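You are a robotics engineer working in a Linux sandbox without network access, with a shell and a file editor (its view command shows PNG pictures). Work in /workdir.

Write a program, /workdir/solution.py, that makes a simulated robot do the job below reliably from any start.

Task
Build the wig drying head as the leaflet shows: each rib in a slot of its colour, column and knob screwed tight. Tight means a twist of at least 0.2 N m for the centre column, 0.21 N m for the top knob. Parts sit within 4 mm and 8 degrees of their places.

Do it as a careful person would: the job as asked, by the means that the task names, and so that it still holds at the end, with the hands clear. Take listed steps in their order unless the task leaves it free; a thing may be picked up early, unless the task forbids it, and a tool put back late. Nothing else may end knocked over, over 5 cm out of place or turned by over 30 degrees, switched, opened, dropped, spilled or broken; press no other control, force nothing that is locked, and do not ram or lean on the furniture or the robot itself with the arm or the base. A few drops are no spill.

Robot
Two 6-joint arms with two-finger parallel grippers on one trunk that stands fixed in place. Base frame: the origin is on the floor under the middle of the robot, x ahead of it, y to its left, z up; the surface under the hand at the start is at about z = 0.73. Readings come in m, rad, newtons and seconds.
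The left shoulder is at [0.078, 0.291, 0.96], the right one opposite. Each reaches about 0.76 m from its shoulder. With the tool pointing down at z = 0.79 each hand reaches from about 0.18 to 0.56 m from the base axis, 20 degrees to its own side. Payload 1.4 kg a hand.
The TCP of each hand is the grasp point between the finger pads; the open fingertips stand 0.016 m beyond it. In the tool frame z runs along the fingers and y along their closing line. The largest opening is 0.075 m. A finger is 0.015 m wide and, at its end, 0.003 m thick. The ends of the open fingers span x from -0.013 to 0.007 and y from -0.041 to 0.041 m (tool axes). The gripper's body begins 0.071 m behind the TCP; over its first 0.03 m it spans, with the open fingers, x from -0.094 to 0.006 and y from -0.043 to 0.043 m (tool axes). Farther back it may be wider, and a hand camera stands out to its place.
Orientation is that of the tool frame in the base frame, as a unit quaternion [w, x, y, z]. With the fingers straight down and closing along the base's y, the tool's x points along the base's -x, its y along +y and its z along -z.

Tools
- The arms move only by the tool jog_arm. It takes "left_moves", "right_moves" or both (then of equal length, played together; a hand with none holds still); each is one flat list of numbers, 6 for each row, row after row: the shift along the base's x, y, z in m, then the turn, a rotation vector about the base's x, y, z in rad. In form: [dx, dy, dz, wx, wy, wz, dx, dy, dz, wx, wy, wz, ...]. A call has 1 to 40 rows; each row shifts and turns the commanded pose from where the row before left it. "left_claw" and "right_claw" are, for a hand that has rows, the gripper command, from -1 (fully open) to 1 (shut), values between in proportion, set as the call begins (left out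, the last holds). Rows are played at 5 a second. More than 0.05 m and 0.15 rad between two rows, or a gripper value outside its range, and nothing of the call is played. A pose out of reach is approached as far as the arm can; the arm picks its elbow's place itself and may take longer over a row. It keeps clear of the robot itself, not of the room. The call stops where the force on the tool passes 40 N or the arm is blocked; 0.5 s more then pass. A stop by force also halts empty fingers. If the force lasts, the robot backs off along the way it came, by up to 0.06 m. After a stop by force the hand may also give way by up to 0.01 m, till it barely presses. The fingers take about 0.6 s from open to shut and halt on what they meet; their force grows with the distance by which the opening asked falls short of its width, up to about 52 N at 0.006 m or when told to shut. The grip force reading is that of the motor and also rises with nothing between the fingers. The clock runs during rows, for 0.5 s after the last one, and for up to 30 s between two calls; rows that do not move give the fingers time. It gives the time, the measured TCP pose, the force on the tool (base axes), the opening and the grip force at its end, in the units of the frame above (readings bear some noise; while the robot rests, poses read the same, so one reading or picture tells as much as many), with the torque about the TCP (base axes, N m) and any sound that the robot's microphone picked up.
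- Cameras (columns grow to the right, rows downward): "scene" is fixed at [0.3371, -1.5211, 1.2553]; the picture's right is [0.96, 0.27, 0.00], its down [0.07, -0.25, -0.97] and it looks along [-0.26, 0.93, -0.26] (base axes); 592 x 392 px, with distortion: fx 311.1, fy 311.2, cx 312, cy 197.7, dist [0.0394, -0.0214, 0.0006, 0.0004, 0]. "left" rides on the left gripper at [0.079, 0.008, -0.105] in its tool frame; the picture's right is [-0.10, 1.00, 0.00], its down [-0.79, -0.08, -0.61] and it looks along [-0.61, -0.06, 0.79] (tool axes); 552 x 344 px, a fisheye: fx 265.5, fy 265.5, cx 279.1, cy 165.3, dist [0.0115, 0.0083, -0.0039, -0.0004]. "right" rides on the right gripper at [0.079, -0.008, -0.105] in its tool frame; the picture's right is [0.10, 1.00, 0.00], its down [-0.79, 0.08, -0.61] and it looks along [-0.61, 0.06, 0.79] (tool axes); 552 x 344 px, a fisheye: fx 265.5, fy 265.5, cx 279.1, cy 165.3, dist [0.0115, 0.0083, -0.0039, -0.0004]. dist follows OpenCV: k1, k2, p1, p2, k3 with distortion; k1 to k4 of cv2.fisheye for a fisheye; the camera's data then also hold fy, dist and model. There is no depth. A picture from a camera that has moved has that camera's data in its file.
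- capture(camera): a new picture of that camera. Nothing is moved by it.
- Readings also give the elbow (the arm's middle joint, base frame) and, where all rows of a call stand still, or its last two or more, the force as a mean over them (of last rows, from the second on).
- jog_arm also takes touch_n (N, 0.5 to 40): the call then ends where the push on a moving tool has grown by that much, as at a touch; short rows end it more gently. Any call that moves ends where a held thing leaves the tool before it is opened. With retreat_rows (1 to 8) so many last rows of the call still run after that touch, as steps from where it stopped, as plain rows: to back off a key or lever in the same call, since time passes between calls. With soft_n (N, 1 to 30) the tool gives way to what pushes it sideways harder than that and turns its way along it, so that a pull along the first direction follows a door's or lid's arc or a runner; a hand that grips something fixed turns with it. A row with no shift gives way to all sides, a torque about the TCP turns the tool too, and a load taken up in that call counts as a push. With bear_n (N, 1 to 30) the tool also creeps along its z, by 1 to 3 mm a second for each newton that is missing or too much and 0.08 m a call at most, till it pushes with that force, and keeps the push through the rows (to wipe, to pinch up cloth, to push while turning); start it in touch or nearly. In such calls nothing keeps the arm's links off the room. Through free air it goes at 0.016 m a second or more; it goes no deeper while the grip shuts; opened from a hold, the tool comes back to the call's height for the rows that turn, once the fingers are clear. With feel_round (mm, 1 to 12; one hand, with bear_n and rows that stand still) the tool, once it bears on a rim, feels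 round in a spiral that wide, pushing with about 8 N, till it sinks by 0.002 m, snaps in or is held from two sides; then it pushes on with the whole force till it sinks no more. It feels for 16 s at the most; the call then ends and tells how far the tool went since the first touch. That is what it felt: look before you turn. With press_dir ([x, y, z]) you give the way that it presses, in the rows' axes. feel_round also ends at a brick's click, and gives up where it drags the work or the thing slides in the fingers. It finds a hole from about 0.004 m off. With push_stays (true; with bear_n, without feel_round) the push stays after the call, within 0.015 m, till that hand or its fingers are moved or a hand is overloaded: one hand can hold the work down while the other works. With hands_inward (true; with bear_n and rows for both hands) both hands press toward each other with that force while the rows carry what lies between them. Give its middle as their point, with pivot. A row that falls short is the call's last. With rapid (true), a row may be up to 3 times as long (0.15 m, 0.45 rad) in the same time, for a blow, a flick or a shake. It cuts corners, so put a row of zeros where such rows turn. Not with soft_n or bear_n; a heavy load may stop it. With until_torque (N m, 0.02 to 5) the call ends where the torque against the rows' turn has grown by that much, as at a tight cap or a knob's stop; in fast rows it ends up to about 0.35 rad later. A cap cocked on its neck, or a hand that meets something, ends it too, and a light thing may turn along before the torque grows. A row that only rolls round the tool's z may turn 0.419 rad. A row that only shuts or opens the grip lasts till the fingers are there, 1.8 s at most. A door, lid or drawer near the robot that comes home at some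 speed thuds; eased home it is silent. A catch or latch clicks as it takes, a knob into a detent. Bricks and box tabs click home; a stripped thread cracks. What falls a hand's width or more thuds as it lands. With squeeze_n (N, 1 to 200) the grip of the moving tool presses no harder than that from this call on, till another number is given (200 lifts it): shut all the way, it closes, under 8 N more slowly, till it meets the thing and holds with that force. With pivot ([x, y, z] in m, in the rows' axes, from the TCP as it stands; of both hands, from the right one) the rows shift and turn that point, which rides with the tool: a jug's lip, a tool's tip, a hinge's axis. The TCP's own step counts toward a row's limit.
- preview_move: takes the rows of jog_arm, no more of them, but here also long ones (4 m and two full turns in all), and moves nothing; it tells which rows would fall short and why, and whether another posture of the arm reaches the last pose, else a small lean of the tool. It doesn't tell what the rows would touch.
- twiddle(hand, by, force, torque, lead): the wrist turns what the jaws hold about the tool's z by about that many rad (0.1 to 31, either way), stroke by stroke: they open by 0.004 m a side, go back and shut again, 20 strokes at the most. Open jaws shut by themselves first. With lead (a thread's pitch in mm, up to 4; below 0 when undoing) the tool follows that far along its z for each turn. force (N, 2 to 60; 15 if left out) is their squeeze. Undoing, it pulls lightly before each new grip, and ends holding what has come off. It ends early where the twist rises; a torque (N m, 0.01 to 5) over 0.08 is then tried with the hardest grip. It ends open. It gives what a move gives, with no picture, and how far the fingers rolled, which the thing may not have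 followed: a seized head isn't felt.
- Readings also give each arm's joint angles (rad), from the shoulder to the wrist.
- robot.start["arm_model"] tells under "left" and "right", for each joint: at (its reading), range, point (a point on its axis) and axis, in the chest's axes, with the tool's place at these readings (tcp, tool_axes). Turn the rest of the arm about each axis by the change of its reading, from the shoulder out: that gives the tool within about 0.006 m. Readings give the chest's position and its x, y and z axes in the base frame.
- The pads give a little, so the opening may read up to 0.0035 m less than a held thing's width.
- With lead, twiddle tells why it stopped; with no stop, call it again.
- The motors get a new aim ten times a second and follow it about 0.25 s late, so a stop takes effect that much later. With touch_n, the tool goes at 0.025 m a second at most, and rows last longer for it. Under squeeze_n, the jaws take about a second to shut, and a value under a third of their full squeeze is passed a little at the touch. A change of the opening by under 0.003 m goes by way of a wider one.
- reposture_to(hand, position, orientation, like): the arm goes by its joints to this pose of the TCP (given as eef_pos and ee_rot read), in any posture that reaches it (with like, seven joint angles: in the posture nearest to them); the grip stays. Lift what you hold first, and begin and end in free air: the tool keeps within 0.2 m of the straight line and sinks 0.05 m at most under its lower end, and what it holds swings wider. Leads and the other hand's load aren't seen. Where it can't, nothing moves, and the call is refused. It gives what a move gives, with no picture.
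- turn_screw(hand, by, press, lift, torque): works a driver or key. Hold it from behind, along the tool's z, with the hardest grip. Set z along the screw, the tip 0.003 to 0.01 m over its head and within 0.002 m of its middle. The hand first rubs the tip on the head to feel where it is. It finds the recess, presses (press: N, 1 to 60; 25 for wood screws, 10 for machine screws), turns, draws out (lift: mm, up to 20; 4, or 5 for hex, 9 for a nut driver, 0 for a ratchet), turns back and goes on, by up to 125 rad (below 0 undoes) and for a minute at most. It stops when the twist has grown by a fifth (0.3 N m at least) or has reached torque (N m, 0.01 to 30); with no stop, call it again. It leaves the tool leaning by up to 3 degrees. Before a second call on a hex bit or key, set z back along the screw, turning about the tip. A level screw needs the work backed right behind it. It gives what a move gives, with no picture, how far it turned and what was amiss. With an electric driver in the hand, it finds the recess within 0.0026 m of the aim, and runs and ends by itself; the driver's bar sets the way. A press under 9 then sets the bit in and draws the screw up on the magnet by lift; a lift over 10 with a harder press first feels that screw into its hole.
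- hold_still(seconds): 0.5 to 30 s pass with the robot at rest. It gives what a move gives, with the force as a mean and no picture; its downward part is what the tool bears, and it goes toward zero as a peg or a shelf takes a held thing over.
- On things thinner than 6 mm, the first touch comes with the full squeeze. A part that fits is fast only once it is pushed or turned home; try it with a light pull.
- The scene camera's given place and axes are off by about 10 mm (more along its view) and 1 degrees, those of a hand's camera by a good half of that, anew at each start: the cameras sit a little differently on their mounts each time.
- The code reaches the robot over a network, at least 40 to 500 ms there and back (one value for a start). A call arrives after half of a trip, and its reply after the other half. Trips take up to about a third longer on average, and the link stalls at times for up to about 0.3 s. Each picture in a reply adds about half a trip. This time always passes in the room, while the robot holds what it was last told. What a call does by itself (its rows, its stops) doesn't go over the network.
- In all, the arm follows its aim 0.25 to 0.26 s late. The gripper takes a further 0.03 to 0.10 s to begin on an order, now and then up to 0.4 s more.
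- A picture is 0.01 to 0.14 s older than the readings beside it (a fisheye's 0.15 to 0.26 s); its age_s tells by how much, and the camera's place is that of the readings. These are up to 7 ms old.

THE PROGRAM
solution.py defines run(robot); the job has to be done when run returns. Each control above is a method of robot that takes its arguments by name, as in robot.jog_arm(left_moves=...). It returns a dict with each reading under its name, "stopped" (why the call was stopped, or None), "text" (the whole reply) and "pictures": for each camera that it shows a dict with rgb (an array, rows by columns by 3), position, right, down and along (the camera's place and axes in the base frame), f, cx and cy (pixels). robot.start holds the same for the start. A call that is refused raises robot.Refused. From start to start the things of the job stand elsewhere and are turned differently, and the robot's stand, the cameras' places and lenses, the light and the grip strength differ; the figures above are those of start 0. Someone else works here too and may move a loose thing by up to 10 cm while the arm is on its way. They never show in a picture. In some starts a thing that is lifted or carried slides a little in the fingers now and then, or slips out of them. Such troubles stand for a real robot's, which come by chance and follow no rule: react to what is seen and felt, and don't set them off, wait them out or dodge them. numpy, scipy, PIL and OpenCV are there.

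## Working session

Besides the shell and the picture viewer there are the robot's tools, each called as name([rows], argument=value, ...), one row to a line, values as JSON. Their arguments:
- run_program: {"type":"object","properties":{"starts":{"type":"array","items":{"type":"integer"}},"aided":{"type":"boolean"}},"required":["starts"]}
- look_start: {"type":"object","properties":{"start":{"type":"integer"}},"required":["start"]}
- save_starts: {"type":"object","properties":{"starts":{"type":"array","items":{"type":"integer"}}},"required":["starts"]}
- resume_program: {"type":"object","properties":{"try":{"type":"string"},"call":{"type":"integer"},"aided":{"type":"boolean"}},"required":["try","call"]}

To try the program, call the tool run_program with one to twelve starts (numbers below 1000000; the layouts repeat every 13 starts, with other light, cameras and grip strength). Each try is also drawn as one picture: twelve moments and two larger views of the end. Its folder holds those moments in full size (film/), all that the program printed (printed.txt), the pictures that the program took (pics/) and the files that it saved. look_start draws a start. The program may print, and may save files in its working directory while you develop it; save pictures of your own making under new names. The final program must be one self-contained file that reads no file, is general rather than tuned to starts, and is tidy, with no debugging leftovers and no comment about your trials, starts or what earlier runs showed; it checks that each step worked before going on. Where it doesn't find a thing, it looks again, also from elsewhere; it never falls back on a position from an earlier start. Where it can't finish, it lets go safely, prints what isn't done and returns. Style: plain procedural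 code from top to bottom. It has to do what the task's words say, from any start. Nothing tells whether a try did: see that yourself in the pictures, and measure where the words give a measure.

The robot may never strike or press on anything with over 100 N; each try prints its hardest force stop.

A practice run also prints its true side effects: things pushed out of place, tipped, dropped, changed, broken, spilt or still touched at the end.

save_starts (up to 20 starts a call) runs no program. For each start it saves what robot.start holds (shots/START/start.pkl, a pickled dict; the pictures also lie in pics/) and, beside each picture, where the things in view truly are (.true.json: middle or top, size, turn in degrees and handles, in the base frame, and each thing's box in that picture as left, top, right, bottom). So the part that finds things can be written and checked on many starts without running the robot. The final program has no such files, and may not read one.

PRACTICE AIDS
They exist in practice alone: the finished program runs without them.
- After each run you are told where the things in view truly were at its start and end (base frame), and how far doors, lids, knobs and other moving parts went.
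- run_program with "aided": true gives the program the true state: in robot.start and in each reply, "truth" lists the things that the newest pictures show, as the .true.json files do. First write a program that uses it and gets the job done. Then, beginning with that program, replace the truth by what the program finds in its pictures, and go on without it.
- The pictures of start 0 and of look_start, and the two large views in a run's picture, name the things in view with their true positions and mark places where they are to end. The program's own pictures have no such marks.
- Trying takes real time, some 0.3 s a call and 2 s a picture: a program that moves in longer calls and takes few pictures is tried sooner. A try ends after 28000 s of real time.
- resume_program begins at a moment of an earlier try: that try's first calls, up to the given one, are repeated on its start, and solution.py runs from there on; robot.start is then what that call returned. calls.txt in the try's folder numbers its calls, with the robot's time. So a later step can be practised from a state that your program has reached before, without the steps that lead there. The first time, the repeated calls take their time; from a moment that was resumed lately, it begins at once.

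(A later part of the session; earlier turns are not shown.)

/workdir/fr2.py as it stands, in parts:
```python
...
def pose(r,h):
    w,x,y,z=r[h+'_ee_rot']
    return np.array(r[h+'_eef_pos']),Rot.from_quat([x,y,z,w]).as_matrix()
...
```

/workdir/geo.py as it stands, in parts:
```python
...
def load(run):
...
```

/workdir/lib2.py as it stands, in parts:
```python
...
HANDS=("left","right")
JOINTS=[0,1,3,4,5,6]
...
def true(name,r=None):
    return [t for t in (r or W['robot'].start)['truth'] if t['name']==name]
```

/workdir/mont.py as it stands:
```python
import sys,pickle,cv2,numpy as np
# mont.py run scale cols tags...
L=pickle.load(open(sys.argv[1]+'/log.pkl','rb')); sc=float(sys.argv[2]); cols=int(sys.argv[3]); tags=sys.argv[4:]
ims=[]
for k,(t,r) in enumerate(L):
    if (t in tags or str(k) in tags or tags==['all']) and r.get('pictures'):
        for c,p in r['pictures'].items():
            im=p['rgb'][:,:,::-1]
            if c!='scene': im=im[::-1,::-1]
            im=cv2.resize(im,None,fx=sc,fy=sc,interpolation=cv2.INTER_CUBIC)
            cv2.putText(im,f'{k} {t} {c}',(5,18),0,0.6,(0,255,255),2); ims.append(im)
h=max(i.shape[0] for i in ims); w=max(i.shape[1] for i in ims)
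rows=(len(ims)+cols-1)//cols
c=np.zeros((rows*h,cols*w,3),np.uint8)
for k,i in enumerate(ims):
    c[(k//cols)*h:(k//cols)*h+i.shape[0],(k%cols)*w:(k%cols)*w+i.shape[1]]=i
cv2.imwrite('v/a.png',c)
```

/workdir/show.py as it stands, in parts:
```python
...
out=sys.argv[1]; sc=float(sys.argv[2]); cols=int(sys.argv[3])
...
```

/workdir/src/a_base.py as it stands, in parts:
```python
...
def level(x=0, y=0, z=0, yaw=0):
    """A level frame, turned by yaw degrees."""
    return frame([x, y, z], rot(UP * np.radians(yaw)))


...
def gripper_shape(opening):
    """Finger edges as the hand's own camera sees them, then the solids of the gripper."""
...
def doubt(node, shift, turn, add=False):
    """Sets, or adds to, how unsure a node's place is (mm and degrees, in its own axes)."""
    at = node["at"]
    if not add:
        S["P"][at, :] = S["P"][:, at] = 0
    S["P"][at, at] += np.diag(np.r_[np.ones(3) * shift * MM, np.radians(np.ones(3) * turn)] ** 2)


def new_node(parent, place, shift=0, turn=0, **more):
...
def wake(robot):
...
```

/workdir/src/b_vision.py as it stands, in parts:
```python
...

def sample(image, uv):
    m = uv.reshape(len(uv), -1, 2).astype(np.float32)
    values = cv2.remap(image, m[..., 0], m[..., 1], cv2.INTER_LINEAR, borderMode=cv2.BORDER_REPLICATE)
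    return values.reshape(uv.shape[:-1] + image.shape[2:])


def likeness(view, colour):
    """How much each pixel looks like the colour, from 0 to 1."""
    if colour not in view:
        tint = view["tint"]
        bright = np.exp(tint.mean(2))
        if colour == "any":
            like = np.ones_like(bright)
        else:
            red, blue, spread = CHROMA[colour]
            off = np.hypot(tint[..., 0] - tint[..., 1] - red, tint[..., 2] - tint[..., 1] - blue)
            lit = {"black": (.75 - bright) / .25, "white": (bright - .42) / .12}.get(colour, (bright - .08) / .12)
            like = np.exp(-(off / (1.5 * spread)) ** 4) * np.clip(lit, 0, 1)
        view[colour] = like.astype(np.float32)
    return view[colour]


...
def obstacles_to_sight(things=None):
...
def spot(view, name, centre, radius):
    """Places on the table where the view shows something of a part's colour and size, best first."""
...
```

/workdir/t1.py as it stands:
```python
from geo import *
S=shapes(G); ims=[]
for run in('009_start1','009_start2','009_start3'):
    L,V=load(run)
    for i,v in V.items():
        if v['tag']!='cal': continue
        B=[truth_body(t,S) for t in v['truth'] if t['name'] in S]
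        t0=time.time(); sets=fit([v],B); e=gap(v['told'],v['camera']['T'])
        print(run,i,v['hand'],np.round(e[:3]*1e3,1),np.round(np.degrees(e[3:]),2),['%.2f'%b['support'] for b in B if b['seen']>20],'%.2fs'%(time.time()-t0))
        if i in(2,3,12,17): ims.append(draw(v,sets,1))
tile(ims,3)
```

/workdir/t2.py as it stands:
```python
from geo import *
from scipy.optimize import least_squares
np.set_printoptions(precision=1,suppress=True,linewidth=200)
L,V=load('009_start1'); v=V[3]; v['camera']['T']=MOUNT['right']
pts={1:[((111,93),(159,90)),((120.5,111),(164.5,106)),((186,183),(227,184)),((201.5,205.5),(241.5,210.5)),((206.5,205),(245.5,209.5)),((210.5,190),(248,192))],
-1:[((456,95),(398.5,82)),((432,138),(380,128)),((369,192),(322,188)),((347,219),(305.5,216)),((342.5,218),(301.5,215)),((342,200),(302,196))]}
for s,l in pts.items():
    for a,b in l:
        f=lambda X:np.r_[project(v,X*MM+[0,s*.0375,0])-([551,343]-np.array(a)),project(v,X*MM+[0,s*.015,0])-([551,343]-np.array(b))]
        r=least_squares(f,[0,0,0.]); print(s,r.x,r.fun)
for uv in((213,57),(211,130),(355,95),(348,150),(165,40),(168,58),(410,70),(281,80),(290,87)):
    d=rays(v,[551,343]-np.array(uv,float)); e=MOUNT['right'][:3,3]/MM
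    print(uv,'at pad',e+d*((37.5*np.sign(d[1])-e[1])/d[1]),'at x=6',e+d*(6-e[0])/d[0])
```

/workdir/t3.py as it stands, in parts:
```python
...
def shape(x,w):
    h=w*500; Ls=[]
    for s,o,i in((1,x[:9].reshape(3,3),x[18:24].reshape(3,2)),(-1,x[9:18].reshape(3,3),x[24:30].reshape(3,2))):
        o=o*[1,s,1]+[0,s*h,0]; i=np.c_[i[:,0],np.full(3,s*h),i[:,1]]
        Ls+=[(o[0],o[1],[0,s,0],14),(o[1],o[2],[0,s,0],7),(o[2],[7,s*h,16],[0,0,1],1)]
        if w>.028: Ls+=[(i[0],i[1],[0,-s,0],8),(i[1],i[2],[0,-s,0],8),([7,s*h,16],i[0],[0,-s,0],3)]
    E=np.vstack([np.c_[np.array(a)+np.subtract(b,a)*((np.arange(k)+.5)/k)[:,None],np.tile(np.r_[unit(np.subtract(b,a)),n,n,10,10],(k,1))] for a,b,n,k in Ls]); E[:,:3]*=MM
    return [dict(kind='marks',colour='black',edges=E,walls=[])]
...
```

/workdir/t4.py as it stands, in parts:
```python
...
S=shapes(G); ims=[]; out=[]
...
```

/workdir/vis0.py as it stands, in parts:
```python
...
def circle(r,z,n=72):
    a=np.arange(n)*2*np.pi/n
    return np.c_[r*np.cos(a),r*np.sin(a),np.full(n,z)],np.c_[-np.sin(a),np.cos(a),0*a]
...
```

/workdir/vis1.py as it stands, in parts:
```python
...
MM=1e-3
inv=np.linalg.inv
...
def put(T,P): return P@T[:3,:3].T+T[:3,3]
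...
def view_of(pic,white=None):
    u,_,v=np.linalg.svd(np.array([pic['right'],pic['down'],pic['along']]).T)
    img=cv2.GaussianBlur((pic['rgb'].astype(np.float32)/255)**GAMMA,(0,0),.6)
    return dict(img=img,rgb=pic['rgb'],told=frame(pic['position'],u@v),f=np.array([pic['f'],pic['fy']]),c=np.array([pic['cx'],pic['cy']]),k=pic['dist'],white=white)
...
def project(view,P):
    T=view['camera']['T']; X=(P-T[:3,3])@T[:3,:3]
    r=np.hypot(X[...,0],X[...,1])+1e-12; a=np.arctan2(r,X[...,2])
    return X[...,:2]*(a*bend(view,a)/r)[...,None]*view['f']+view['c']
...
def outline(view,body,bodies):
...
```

View /workdir/start0/pics/000_scene.png

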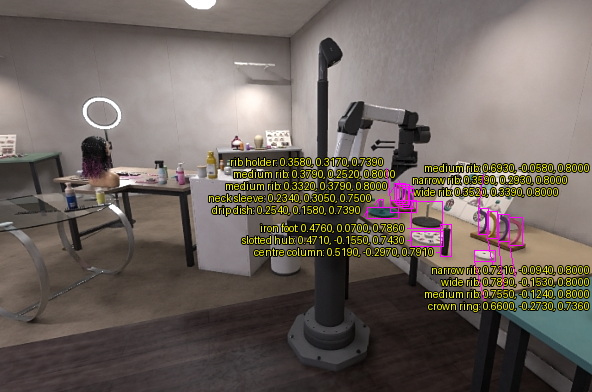

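View /workdir/start0/pics/000_left.png

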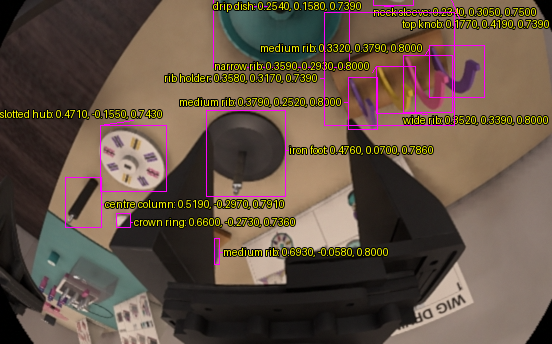

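View /workdir/start0/pics/000_right.png

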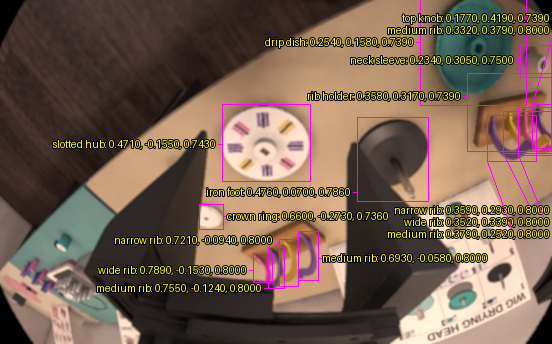

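```bash
cd /workdir; ls shots/0 shots/0/pics; cat shots/0/pics/*scene*.true.json | head -c 5000; echo; python3 -c "
import pickle
s=pickle.load(open('shots/0/start.pkl','rb'))
print(s.keys()); print(s['arm_model']); print({k:v for k,v in s['pictures']['left'].items() if k!='rgb'})"
```

```text
shots/0:
pics
start.pkl

shots/0/pics:
000_left.json
000_left.png
000_left.true.json
000_right.json
000_right.png
000_right.true.json
000_scene.json
000_scene.png
000_scene.true.json
{"time_s": 0.0, "things": [{"name": "iron foot", "centre": [0.476, 0.07, 0.786], "size": [0.144, 0.144, 0.112], "yaw": -19.0, "tilt": 0, "foot_top_z": [0.73, 0.842], "box": [411, 201, 442, 228]}, {"name": "drip dish", "centre": [0.254, 0.158, 0.739], "size": [0.16, 0.156, 0.018], "yaw": -55.0, "tilt": 0, "foot_top_z": [0.73, 0.748], "box": [367, 207, 398, 218]}, {"name": "neck sleeve", "centre": [0.234, 0.305, 0.75], "size": [0.032, 0.032, 0.04], "yaw": -81.0, "tilt": 0, "foot_top_z": [0.73, 0.77], "box": [378, 199, 383, 207]}, {"name": "slotted hub", "centre": [0.471, -0.155, 0.743], "size": [0.139, 0.139, 0.026], "yaw": -39.0, "tilt": 0, "foot_top_z": [0.73, 0.756], "box": [411, 231, 443, 246]}, {"name": "narrow rib", "centre": [0.359, 0.293, 0.8], "size": [0.056, 0.005, 0.129], "yaw": 20.0, "tilt": 0, "foot_top_z": [0.736, 0.865], "box": [399, 186, 408, 206]}, {"name": "medium rib", "centre": [0.332, 0.379, 0.8], "size": [0.066, 0.005, 0.129], "yaw": 20.0, "tilt": 0, "foot_top_z": [0.736, 0.865], "box": [394, 183, 405, 202]}, {"name": "wide rib", "centre": [0.352, 0.339, 0.8], "size": [0.076, 0.005, 0.129], "yaw": 20.0, "tilt": 0, "foot_top_z": [0.736, 0.865], "box": [396, 184, 409, 204]}, {"name": "medium rib", "centre": [0.379, 0.252, 0.8], "size": [0.066, 0.005, 0.129], "yaw": 20.0, "tilt": 0, "foot_top_z":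 [0.736, 0.865], "box": [402, 188, 413, 208]}, {"name": "narrow rib", "centre": [0.721, -0.094, 0.8], "size": [0.056, 0.005, 0.129], "yaw": 43.0, "tilt": 0, "foot_top_z": [0.736, 0.865], "box": [487, 211, 497, 238]}, {"name": "medium rib", "centre": [0.693, -0.058, 0.8], "size": [0.066, 0.005, 0.129], "yaw": 43.0, "tilt": 0, "foot_top_z": [0.736, 0.865], "box": [478, 208, 488, 234]}, {"name": "wide rib", "centre": [0.789, -0.153, 0.8], "size": [0.076, 0.005, 0.129], "yaw": 43.0, "tilt": 0, "foot_top_z": [0.736, 0.865], "box": [509, 217, 522, 245]}, {"name": "medium rib", "centre": [0.755, -0.124, 0.8], "size": [0.066, 0.005, 0.129], "yaw": 43.0, "tilt": 0, "foot_top_z": [0.736, 0.865], "box": [498, 214, 509, 241]}, {"name": "crown ring", "centre": [0.66, -0.273, 0.736], "size": [0.068, 0.068, 0.013], "yaw": -22.0, "tilt": 0, "foot_top_z": [0.73, 0.743], "box": [474, 250, 495, 261]}, {"name": "centre column", "centre": [0.519, -0.297, 0.791], "size": [0.025, 0.025, 0.122], "yaw": -68.0, "tilt": 0, "foot_top_z": [0.73, 0.852], "box": [440, 224, 451, 256]}, {"name": "top knob", "centre": [0.177, 0.419, 0.739], "size": [0.03, 0.03, 0.018], "yaw": -21.0, "tilt": 0, "foot_top_z": [0.73, 0.748]}, {"name": "rib holder", "centre": [0.358, 0.317, 0.739], "size": [0.18, 0.09, 0.018], "yaw": -70.0, "tilt": 0, "foot_top_z": [0.73, 0.748], "box": [390, 200, 416, 212]}]}
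dict_keys(['stopped', 'text', 'clock', 'left_eef_pos', 'left_ee_rot', 'left_ft_force', 'left_torque', 'left_opening', 'left_finger_force', 'left_joint angles', 'left_elbow', 'right_eef_pos', 'right_ee_rot', 'right_ft_force', 'right_torque', 'right_opening', 'right_finger_force', 'right_joint angles', 'right_elbow', 'chest position', 'chest axes', 'pictures', 'arm_model'])
{'left': {'at': [0.49166, 0.18309, 0.0, 1.55491, 1.39906, 1.57481, 0.48782], 'range': [[-2.58309, 3.01942], [-1.53589, 2.05949], [0.0, 0.0], [0.03491, 3.05433], [-1.53589, 1.53589], [0.03491, 3.10669], [-2.05949, 2.05949]], 'point': [[0.06, 0.3, -0.0409], [0.0776, 0.2905, 0.0], [0.0776, 0.2905, 0.0], [0.12, 0.2679, 0.2596], [0.3417, 0.1491, 0.278], [0.3769, 0.1303, 0.2042], [0.3423, 0.149, 0.1687]], 'axis': [[0.0, 0.0, -1.0], [0.4722, 0.8815, 0.0], [0.0, 0.0, 0.0], [0.4722, 0.8815, 0.0], [0.4722, 0.8815, 0.0], [0.8815, -0.4722, 0.0047], [-0.006, -0.0013, 1.0]], 'slides': [False, False, False, False, False, False, False], 'tcp': [0.299, 0.1493, 0.0374], 'tool_axes': [[-1.0, 0.0038, -0.006], [0.0038, 1.0, 0.0013], [0.006, 0.0013, -1.0]]}, 'right': {'at': [0.50283, 0.20961, 0.0, 1.51268, 1.40377, 1.57586, 0.50231], 'range': [[-2.58309, 3.01942], [-1.53589, 2.05949], [0.0, 0.0], [0.03491, 3.05433], [-1.53589, 1.53589], [0.03491, 3.10669], [-2.05949, 2.05949]], 'point': [[0.06, -0.3, -0.0409], [0.0775, -0.2903, 0.0], [0.0775, -0.2903, 0.0], [0.1257, -0.2639, 0.2582], [0.3458, -0.1428, 0.2805], [0.3814, -0.1232, 0.2072], [0.3474, -0.1422, 0.1713]], 'axis': [[0.0, 0.0, 1.0], [-0.4818, 0.8763, 0.0], [0.0, 0.0, 0.0], [-0.4818, 0.8763, 0.0], [-0.4818, 0.8763, 0.0], [-0.8762, -0.4818, -0.0154], [0.0159, 0.003, -0.9999]], 'slides': [False, False, False, False, False, False, False], 'tcp': [0.3055, -0.1418, 0.0396],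 'tool_axes': [[-0.9999, -0.0004, -0.0159], [-0.0005, 1.0, 0.003], [0.0159, 0.003, -0.9999]]}}
{'position': array([0.2191, 0.1574, 1.1028]), 'right': array([0.1022, 0.9947, 0.0028]), 'down': array([ 0.7829, -0.0822,  0.6167]), 'along': array([ 0.6138, -0.0608, -0.7872]), 'f': 265.5, 'cx': 279.1, 'cy': 165.3, 'fy': 265.5, 'dist': array([ 0.0115,  0.0083, -0.0039, -0.0004]), 'model': 'fisheye', 'age_s': 0.187}
```

```bash
cd /workdir; python3 - <<'E'
import pickle
for run in ['002_start0','003_start0','008_start0','009_start1']:
    L=pickle.load(open(f'runs/{run}/log.pkl','rb'))
    print(run,[(k,t) for k,(t,r) in enumerate(L) if r.get('pictures')])
E
ls v
```

```text
002_start0 [(0, 'start'), (4, 'cap'), (7, 'cap'), (9, 'cap'), (11, 'cap'), (12, 'cap')]
003_start0 [(0, 'start'), (3, 'leafA'), (6, 'leafB'), (9, 'leafC'), (12, 'leafD'), (17, 'postA'), (20, 'postB'), (23, 'postC'), (28, 'ribA'), (31, 'ribB'), (34, 'ribC'), (37, 'dishA'), (42, 'sleeveA'), (47, 'knobA'), (52, 'park'), (55, 'hubA'), (58, 'hubB'), (61, 'hubC'), (66, 'colA'), (69, 'colB'), (74, 'crownA'), (79, 'rib2A'), (84, 'postD'), (89, 'side')]
008_start0 [(0, 'start'), (2, 'pre'), (7, 'held'), (9, 'ribin'), (11, 'ribin'), (13, 'ribside'), (15, 'ribside'), (17, 'ribside'), (21, 'ribback'), (24, 'ribback'), (28, 'pre'), (33, 'held'), (39, 'dishU'), (41, 'dishU'), (50, 'pre'), (55, 'held'), (61, 'knobU'), (63, 'knobU'), (73, 'pre'), (77, 'held'), (83, 'hubU'), (85, 'hubU'), (93, 'pre'), (97, 'held'), (103, 'colU'), (105, 'colU'), (113, 'pre'), (118, 'held'), (124, 'crownU'), (126, 'crownU'), (131, 'crownU')]
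009_start1 [(0, 'start'), (2, 'cal'), (3, 'cal'), (5, 'cal'), (6, 'cal'), (8, 'cal'), (9, 'cal'), (11, 'cal'), (12, 'cal'), (14, 'cal'), (15, 'cal'), (17, 'cal'), (18, 'cal'), (20, 'cal'), (21, 'cal'), (23, 'rep_none'), (25, 'rep_none'), (27, 'rep_fast'), (29, 'rep_fast'), (31, 'rep_slow'), (33, 'rep_slow'), (35, 'rep_uni'), (37, 'rep_uni')]
a.png
b.png
c.png
```

```bash
cd /workdir; python3 mont.py runs/003_start0 1.6 2 leafA leafB leafC leafD; cp v/a.png v/b.png; python3 mont.py runs/003_start0 1.1 3 postA postB ribA ribB ribC dishA sleeveA knobA hubA hubB colA crownA
```

```text
(no output)
```

View /workdir/v/b.png

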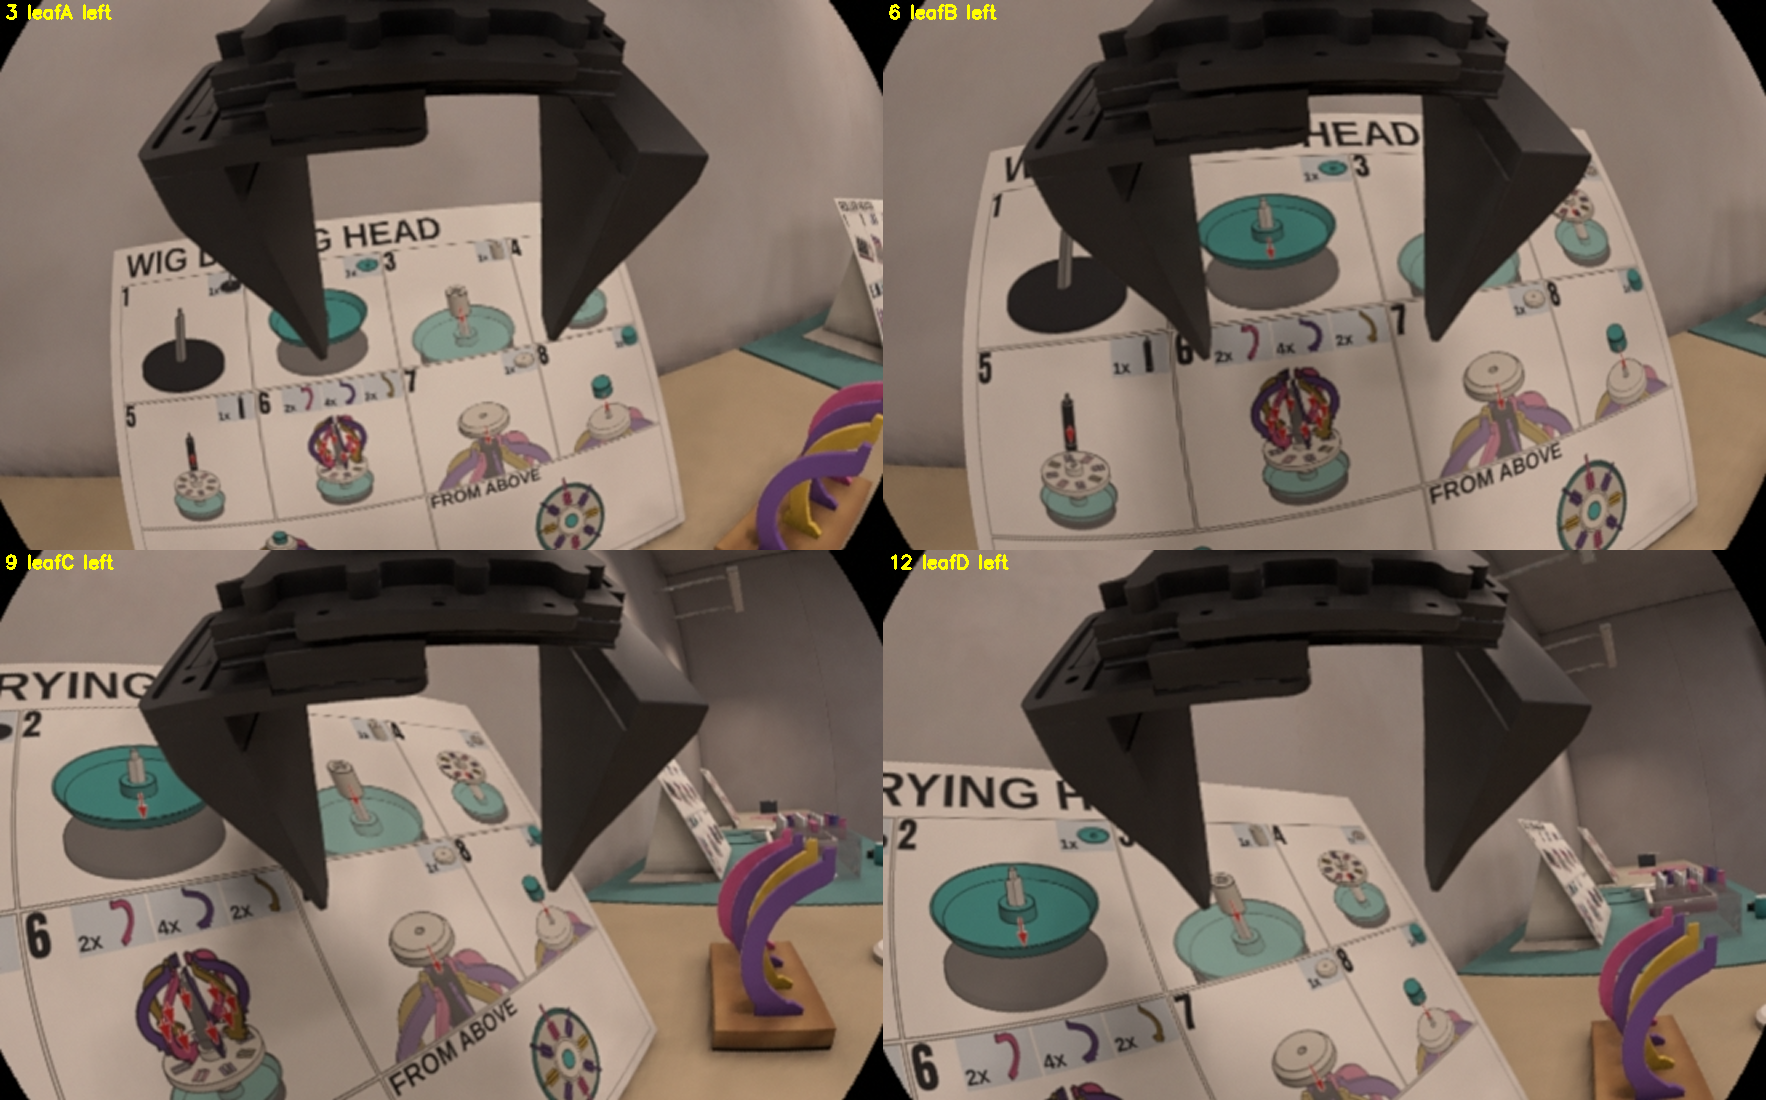

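View /workdir/v/a.png

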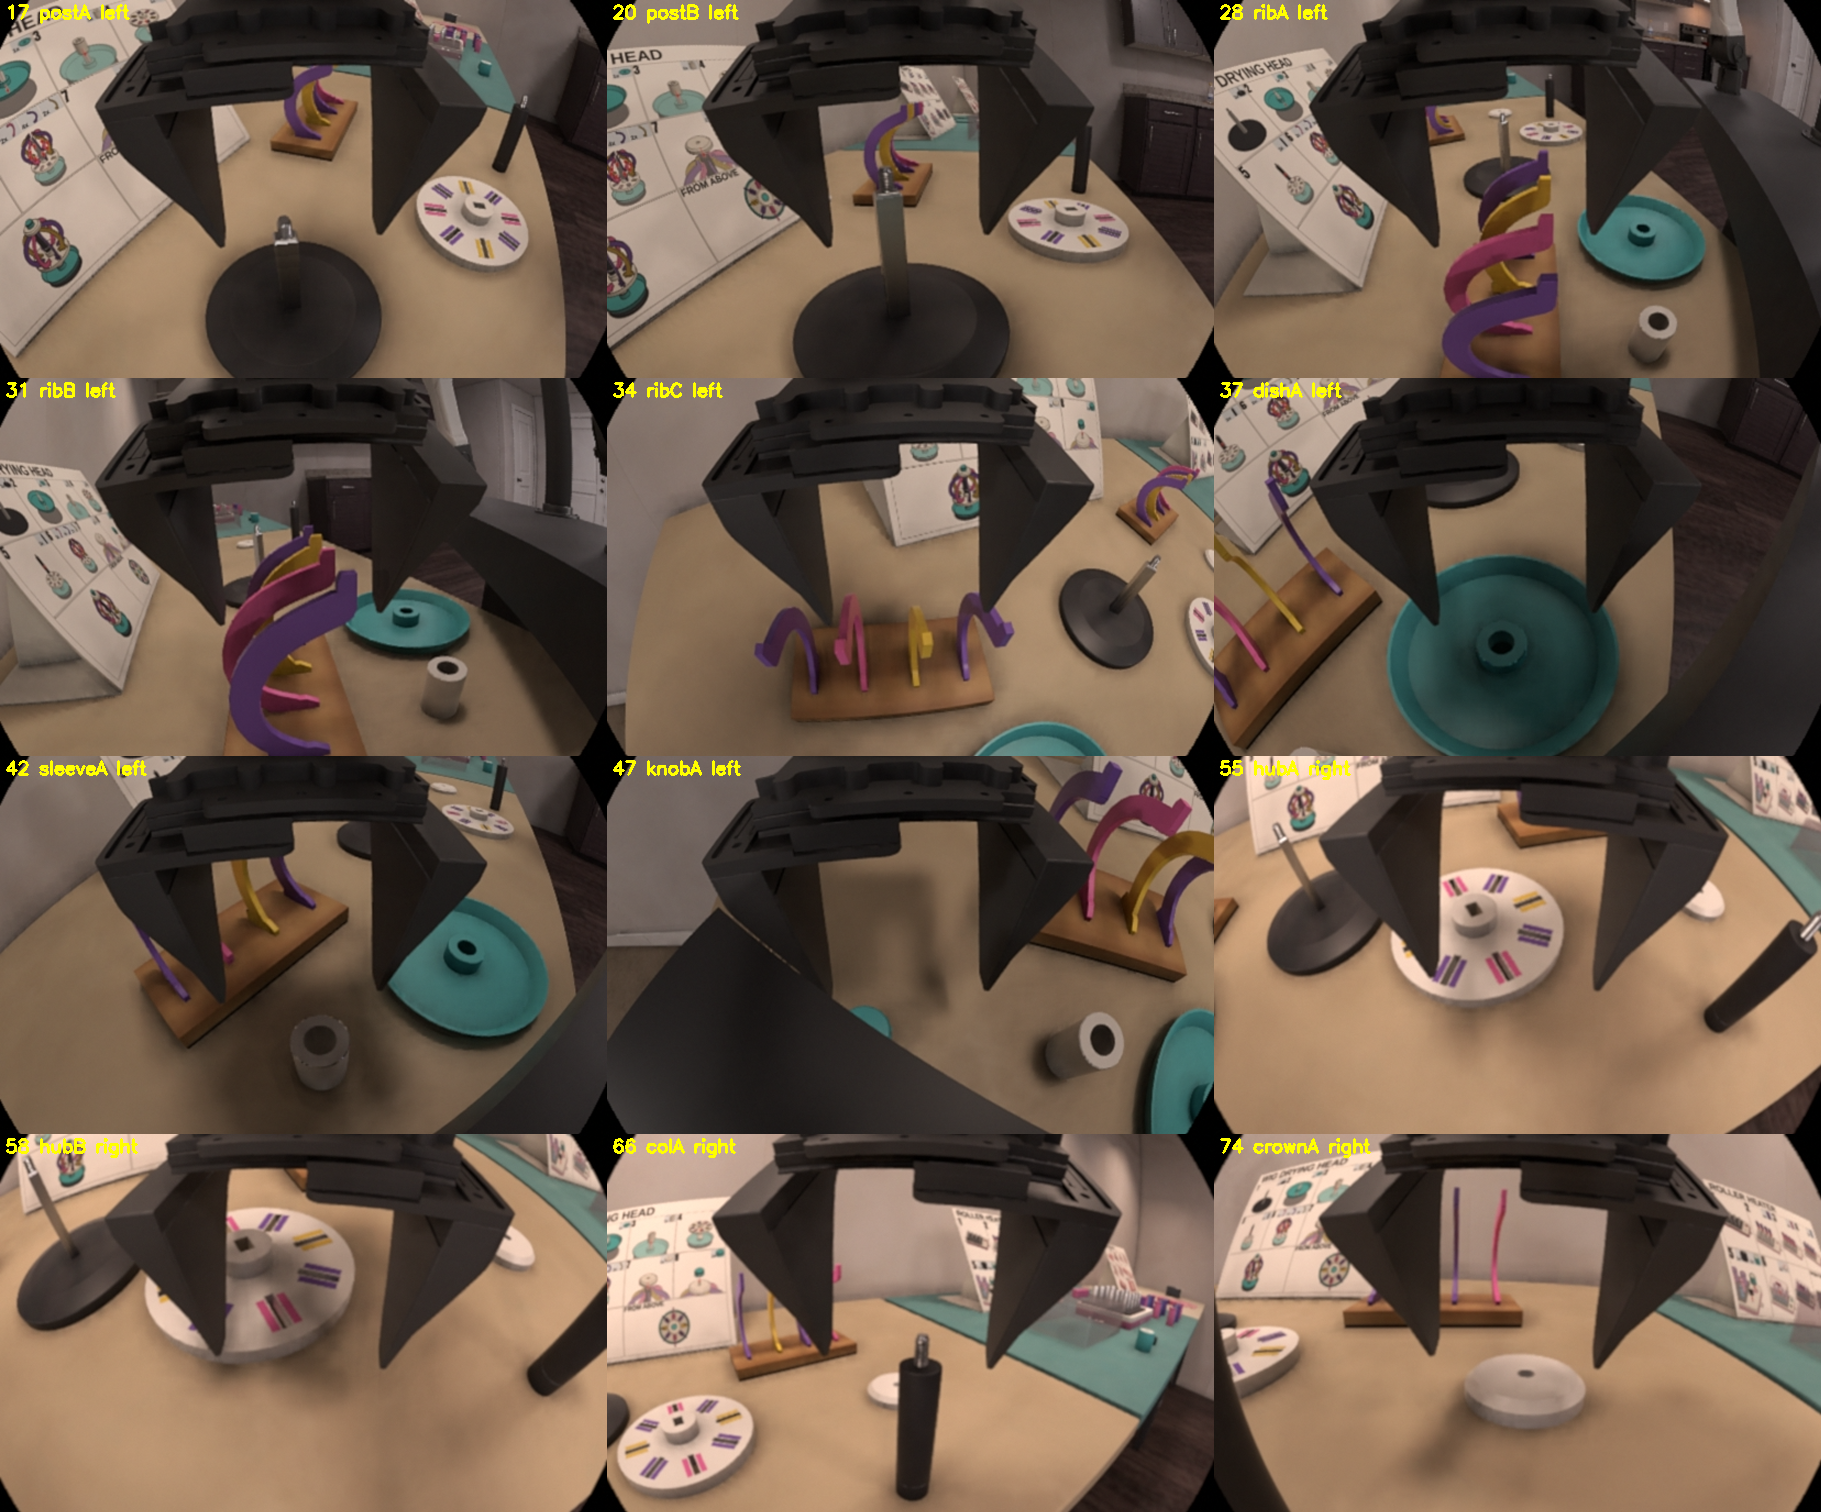

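```bash
cd /workdir; mkdir -p old; mv cal*.py cal2.pkl col1.py fr1.py fr2.py plan1.py plan2.py t1.py t2.py t3.py t4.py t4.pkl t6.py t7*.py show.py lib0.py lib1.py vis0.py vis1.py kin.py old/ 2>/dev/null
cat > dev.py <<'E'
"""offline helpers: exec the sources into this namespace"""
import glob, pickle, json, time, sys, os
os.environ.setdefault('OMP_NUM_THREADS','1'); os.environ.setdefault('OPENBLAS_NUM_THREADS','1')
for _f in sorted(glob.glob('/workdir/src/[a-y]_*.py')):
    exec(compile(open(_f).read(), _f, 'exec'))
np.set_printoptions(precision=2, suppress=True, linewidth=170)
NAMES={'iron foot':'foot','drip dish':'dish','neck sleeve':'sleeve','slotted hub':'hub','centre column':'column','crown ring':'crown','top knob':'knob','narrow rib':'yellow','medium rib':'purple','wide rib':'pink','rib holder':'holder'}
def truth_pose(t):
    n=NAMES[t['name']]; T=level(*t['centre'][:2],t['foot_top_z'][0],t['yaw']+(90 if n=='holder' else 0))
    if n in BULGE: T=T@level(-BULGE[n]/2*MM)
    return n,T
def truth_of(start):
    best=[]
    for f in glob.glob(f'/workdir/shots/{start}/pics/*.true.json'):
        for t in json.load(open(f))['things']:
            if not any(b['name']==t['name'] and b['centre']==t['centre'] for b in best): best.append(t)
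    return [truth_pose(t) for t in best]
class Stub:
    class Refused(Exception): pass
    def __init__(s,start): s.start=start
def draw(rgb,view,edges=None,scale=2,text='',flip=True):
    im=cv2.resize(np.ascontiguousarray(rgb[:,:,::-1]),None,fx=scale,fy=scale,interpolation=cv2.INTER_CUBIC)
    im=(255*(im/255.)**.75).astype(np.uint8)
    if edges is None:
        solids=obstacles_to_sight()
        edges=[outline(view,t,t['shape'],solids) for t in S['things']]+[outline(view,S['tool'][view['hand']],gripper_shape(S['arm'][view['hand']]['opening'])[0],[])]
    labels=[]
    for e in edges:
        if not len(e['P']): continue
        uv=project(view,put(pose(e['node']),e['P']))
        ok=(np.abs(e['miss'])<1)&(e['good']>.3) if 'miss' in e else np.ones(len(uv),bool)
        for p,o in zip((uv+.5)*scale-.5,ok):
            cv2.circle(im,(int(p[0]*16),int(p[1]*16)),12,(0,255,0) if o else (0,0,255),-1,cv2.LINE_AA,4)
        s=e['node'].get('support')
        if s is not None: labels.append((uv.mean(0)*scale,'%s %.2f'%(e['node'].get('name','')[:4],s)))
    if flip: im=np.ascontiguousarray(im[::-1,::-1])
    for p,l in labels:
        if flip: p=np.array(im.shape[1::-1])-p
        cv2.putText(im,l,(int(p[0])-20,int(p[1])),0,.4,(255,255,0),1,cv2.LINE_AA)
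    cv2.putText(im,text,(5,16),0,.55,(0,255,255),1,cv2.LINE_AA)
    return im
def tile(ims,cols,path='/workdir/v/a.png'):
    h=max(i.shape[0] for i in ims); w=max(i.shape[1] for i in ims)
    c=np.zeros(((len(ims)+cols-1)//cols*h,cols*w,3),np.uint8)
    for k,i in enumerate(ims): c[(k//cols)*h:(k//cols)*h+i.shape[0],(k%cols)*w:(k%cols)*w+i.shape[1]]=i
    cv2.imwrite(path,c)
def take(reply):
    for h in HANDS:
        if h+'_joint angles' in reply:
            q=np.array(reply[h+'_joint angles'])[JOINTS]
            if np.abs(q-S['arm'][h]['q']).max()>.003: doubt(S['tool'][h],1.5,.25,add=True)
            S['arm'][h].update(q=q,opening=reply[h+'_opening'])
def add_truth(items,shift=3,turn=2):
    for n,T in items:
        t=new_node(S['table'],inv(pose(S['table']))@T,[shift,shift,0],[0,0,turn],name=n,shape=S['shapes'][n]); S['things'].append(t)
E
cat > u1.py <<'E'
from dev import *
ims=[]
for k in range(13):
    s=pickle.load(open(f'shots/{k}/start.pkl','rb')); t0=time.time(); wake(Stub(s)); 
    tr=truth_of(k); out=[]
    for h in HANDS:
        v=view_of(h,s['pictures'][h])
        for n in ['foot','dish','hub','holder','column','crown','sleeve','knob']:
            c=spot(v,n,(.45,.05),.5)
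            d=[min([norm(T[:2,3]-U[:2,3]) for m,U in tr if m==n] or [9])*1e3 for T in c]
            out.append(f"{h[0]}:{n}"+str([int(x) for x in d]))
    print(k,'%.1f'%(time.time()-t0),*out)
E
python3 u1.py
```

```text
Traceback (most recent call last):
  File "/workdir/u1.py", line 9, in <module>
    c=spot(v,n,(.45,.05),.5)
  File "/workdir/src/b_vision.py", line 262, in spot
    places = places[in_picture(view, uv) & (sample(cv2.dilate(like, np.ones((15, 15))), uv[None])[0] > .6)]
                                            ~~~~~~^^^^^^^^^^^^^^^^^^^^^^^^^^^^^^^^^^^^^^^^^^^^^^^
  File "/workdir/src/b_vision.py", line 39, in sample
    values = cv2.remap(image, m[..., 0], m[..., 1], cv2.INTER_LINEAR, borderMode=cv2.BORDER_REPLICATE)
cv2.error: OpenCV(4.12.0) /io/opencv/modules/imgproc/src/imgwarp.cpp:1713: error: (-215:Assertion failed) dst.cols < SHRT_MAX && dst.rows < SHRT_MAX && src.cols < SHRT_MAX && src.rows < SHRT_MAX in function 'remap'
```

```bash
cd /workdir; python3 - <<'E'
s=open('src/b_vision.py').read()
old=s[s.index('def sample('):s.index('def likeness(')]
new='''def sample(image, uv):
    n = uv.size // 2
    m = np.zeros((n // 500 + 1, 500, 2), np.float32)
    m.reshape(-1, 2)[:n] = uv.reshape(-1, 2)
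    values = cv2.remap(image, m, None, cv2.INTER_LINEAR, borderMode=cv2.BORDER_REPLICATE)
    return values.reshape((-1,) + image.shape[2:])[:n].reshape(uv.shape[:-1] + image.shape[2:])


'''
s=s.replace(old,new).replace("uv[None])[0] > .6","uv) > .6")
open('src/b_vision.py','w').write(s)
E
python3 u1.py
```

```text
0 6.8 l:foot[13, 396, 441] l:dish[0, 50, 50] l:hub[453, 392, 224] l:holder[12, 76, 60] l:column[547, 8, 378] l:crown[182, 417, 194] l:sleeve[493, 505, 666] l:knob[218, 336, 303] r:foot[17, 67, 60] r:dish[5, 52, 51] r:hub[400, 507, 192] r:holder[579, 81, 31] r:column[381, 332, 308] r:crown[331, 746, 393] r:sleeve[598, 778, 661] r:knob[444, 221, 303]
1 6.0 l:foot[24, 46, 309] l:dish[20, 32, 54] l:hub[28, 546, 225] l:holder[9, 51, 560] l:column[655, 476, 35] l:crown[190, 33] l:sleeve[12, 783, 697] l:knob[15, 248, 172] r:foot[43, 9, 334] r:dish[56] r:hub[25, 343] r:holder[] r:column[36, 333, 318] r:crown[48, 627, 237] r:sleeve[668, 747, 612] r:knob[253, 272, 389]
2 6.2 l:foot[8, 56, 59] l:dish[11, 48, 40] l:hub[24, 64, 446] l:holder[8, 59, 98] l:column[361, 36, 318] l:crown[260, 440] l:sleeve[653, 528, 624] l:knob[5, 278, 377] r:foot[11, 358, 277] r:dish[26, 65, 77] r:hub[378, 535, 315] r:holder[43, 558, 65] r:column[355, 275, 691] r:crown[856, 333, 267] r:sleeve[243, 34, 653] r:knob[227, 332, 355]
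3 5.6 l:foot[8, 44, 296] l:dish[19, 59, 33] l:hub[231, 283, 24] l:holder[29, 33, 62] l:column[50, 406, 394] l:crown[105, 124, 35] l:sleeve[378, 787, 512] l:knob[151, 283, 229] r:foot[53, 370, 27] r:dish[] r:hub[20] r:holder[] r:column[313, 260, 304] r:crown[613, 145, 6] r:sleeve[677, 339, 360] r:knob[308, 271, 313]
4 5.6 l:foot[4, 386, 380] l:dish[20, 65, 48] l:hub[380, 405, 207] l:holder[30, 53, 82] l:column[533, 489, 20] l:crown[129, 426, 34] l:sleeve[614, 541, 481] l:knob[198, 387, 323] r:foot[33, 334, 53] r:dish[51, 101] r:hub[219, 103, 281] r:holder[163, 123] r:column[260, 203, 241] r:crown[165, 609, 232] r:sleeve[716, 355, 634] r:knob[332, 307, 424]
5 5.5 l:foot[17, 67, 276] l:dish[11, 56, 61] l:hub[187, 15, 284] l:holder[14, 75, 60] l:column[30, 362, 340] l:crown[138, 118, 171] l:sleeve[790, 648, 395] l:knob[178, 311, 236] r:foot[54, 339, 28] r:dish[76, 122] r:hub[92, 354, 249] r:holder[179, 174, 119] r:column[234, 231, 189] r:crown[177, 611, 24] r:sleeve[396, 694, 332] r:knob[358, 336, 418]
6 7.0 l:foot[38, 482, 432] l:dish[21, 71, 56] l:hub[510, 305, 60] l:holder[38, 69, 19] l:column[432, 27, 396] l:crown[540, 487, 320] l:sleeve[831, 285, 682] l:knob[31, 211, 306] r:foot[112, 64, 164] r:dish[] r:hub[91] r:holder[] r:column[428, 489, 419] r:crown[502, 221, 271] r:sleeve[334, 721, 249] r:knob[384]
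7 5.6 l:foot[8, 468, 454] l:dish[5, 55, 48] l:hub[271, 220, 467] l:holder[5, 47, 53] l:column[14, 585, 401] l:crown[19, 517, 224] l:sleeve[781, 436, 555] l:knob[8, 361, 211] r:foot[43, 353, 93] r:dish[73] r:hub[22] r:holder[82, 53, 133] r:column[29, 321, 268] r:crown[23, 623, 238] r:sleeve[425, 743, 811] r:knob[333, 368, 345]
8 5.2 l:foot[8, 467, 415] l:dish[16, 64, 64] l:hub[219, 483, 295] l:holder[18, 64, 97] l:column[415, 5, 601] l:crown[407, 178, 512] l:sleeve[627, 796, 454] l:knob[17, 242, 372] r:foot[51, 420, 345] r:dish[72, 121, 112] r:hub[89, 372] r:holder[196] r:column[43, 315, 253] r:crown[61, 196, 84] r:sleeve[673, 754, 728] r:knob[408, 456, 397]
9 5.6 l:foot[9, 475, 271] l:dish[16, 63, 68] l:hub[505, 22, 444] l:holder[4, 68, 57] l:column[407, 32, 603] l:crown[557, 192, 190] l:sleeve[643, 395, 537] l:knob[125, 238, 171] r:foot[34, 53, 352] r:dish[] r:hub[25, 70, 196] r:holder[] r:column[362, 342, 300] r:crown[682, 300, 262] r:sleeve[728, 779, 370] r:knob[381]
10 6.5 l:foot[10, 59, 262] l:dish[6, 51, 55] l:hub[610, 318, 491] l:holder[14, 549, 37] l:column[33, 422, 491] l:crown[14, 182, 442] l:sleeve[520, 829, 763] l:knob[2, 311, 223] r:foot[67, 118, 21] r:dish[] r:hub[537, 670, 56] r:holder[] r:column[363, 313, 324] r:crown[40, 580, 248] r:sleeve[328, 715, 387] r:knob[484]
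11 5.9 l:foot[18, 65, 46] l:dish[17, 69, 57] l:hub[505, 35, 532] l:holder[17, 589, 39] l:column[637, 456, 34] l:crown[29, 682, 627] l:sleeve[376, 528, 435] l:knob[13, 322, 283] r:foot[32, 50, 70] r:dish[65] r:hub[407, 21, 489] r:holder[126, 123, 151] r:column[10, 345, 320] r:crown[491, 627, 186] r:sleeve[352, 680, 715] r:knob[260, 429, 285]
12 5.9 l:foot[25, 464, 51] l:dish[15, 36] l:hub[236] l:holder[56, 6, 107] l:column[386, 51, 347] l:crown[239, 247, 371] l:sleeve[658, 598, 428] l:knob[16, 281, 239] r:foot[36, 355, 74] r:dish[] r:hub[103, 27] r:holder[] r:column[350, 300, 334] r:crown[258, 679, 40] r:sleeve[688, 374, 750] r:knob[345, 378, 315]
```

```bash
cd /workdir; cat > u2.py <<'E'
from dev import *
ims=[]
for k in [0,6,5,12]:
    s=pickle.load(open(f'shots/{k}/start.pkl','rb')); wake(Stub(s))
    for h in ['right']:
        v=view_of(h,s['pictures'][h]); rgb=s['pictures'][h]['rgb']
        ims.append(rgb[::-1,::-1,::-1])
        t=v['tint']
        c=np.stack([(t[...,2]-t[...,1])*500+128,np.full(t.shape[:2],128),(t[...,0]-t[...,1])*500+128],-1)
        ims.append(np.clip(c,0,255).astype(np.uint8)[::-1,::-1])
        ims.append((np.stack([likeness(v,c) for c in ('white','black','wood')],-1)*255).astype(np.uint8)[::-1,::-1])
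        print(S['table_colour'])
tile(ims,3)
E
python3 u2.py
```

```text
{'right': array([0.76, 0.6 , 0.47], dtype=float32)}
{'right': array([0.96, 0.81, 0.65], dtype=float32)}
{'right': array([0.66, 0.58, 0.48], dtype=float32)}
{'right': array([0.8 , 0.68, 0.51], dtype=float32)}
```

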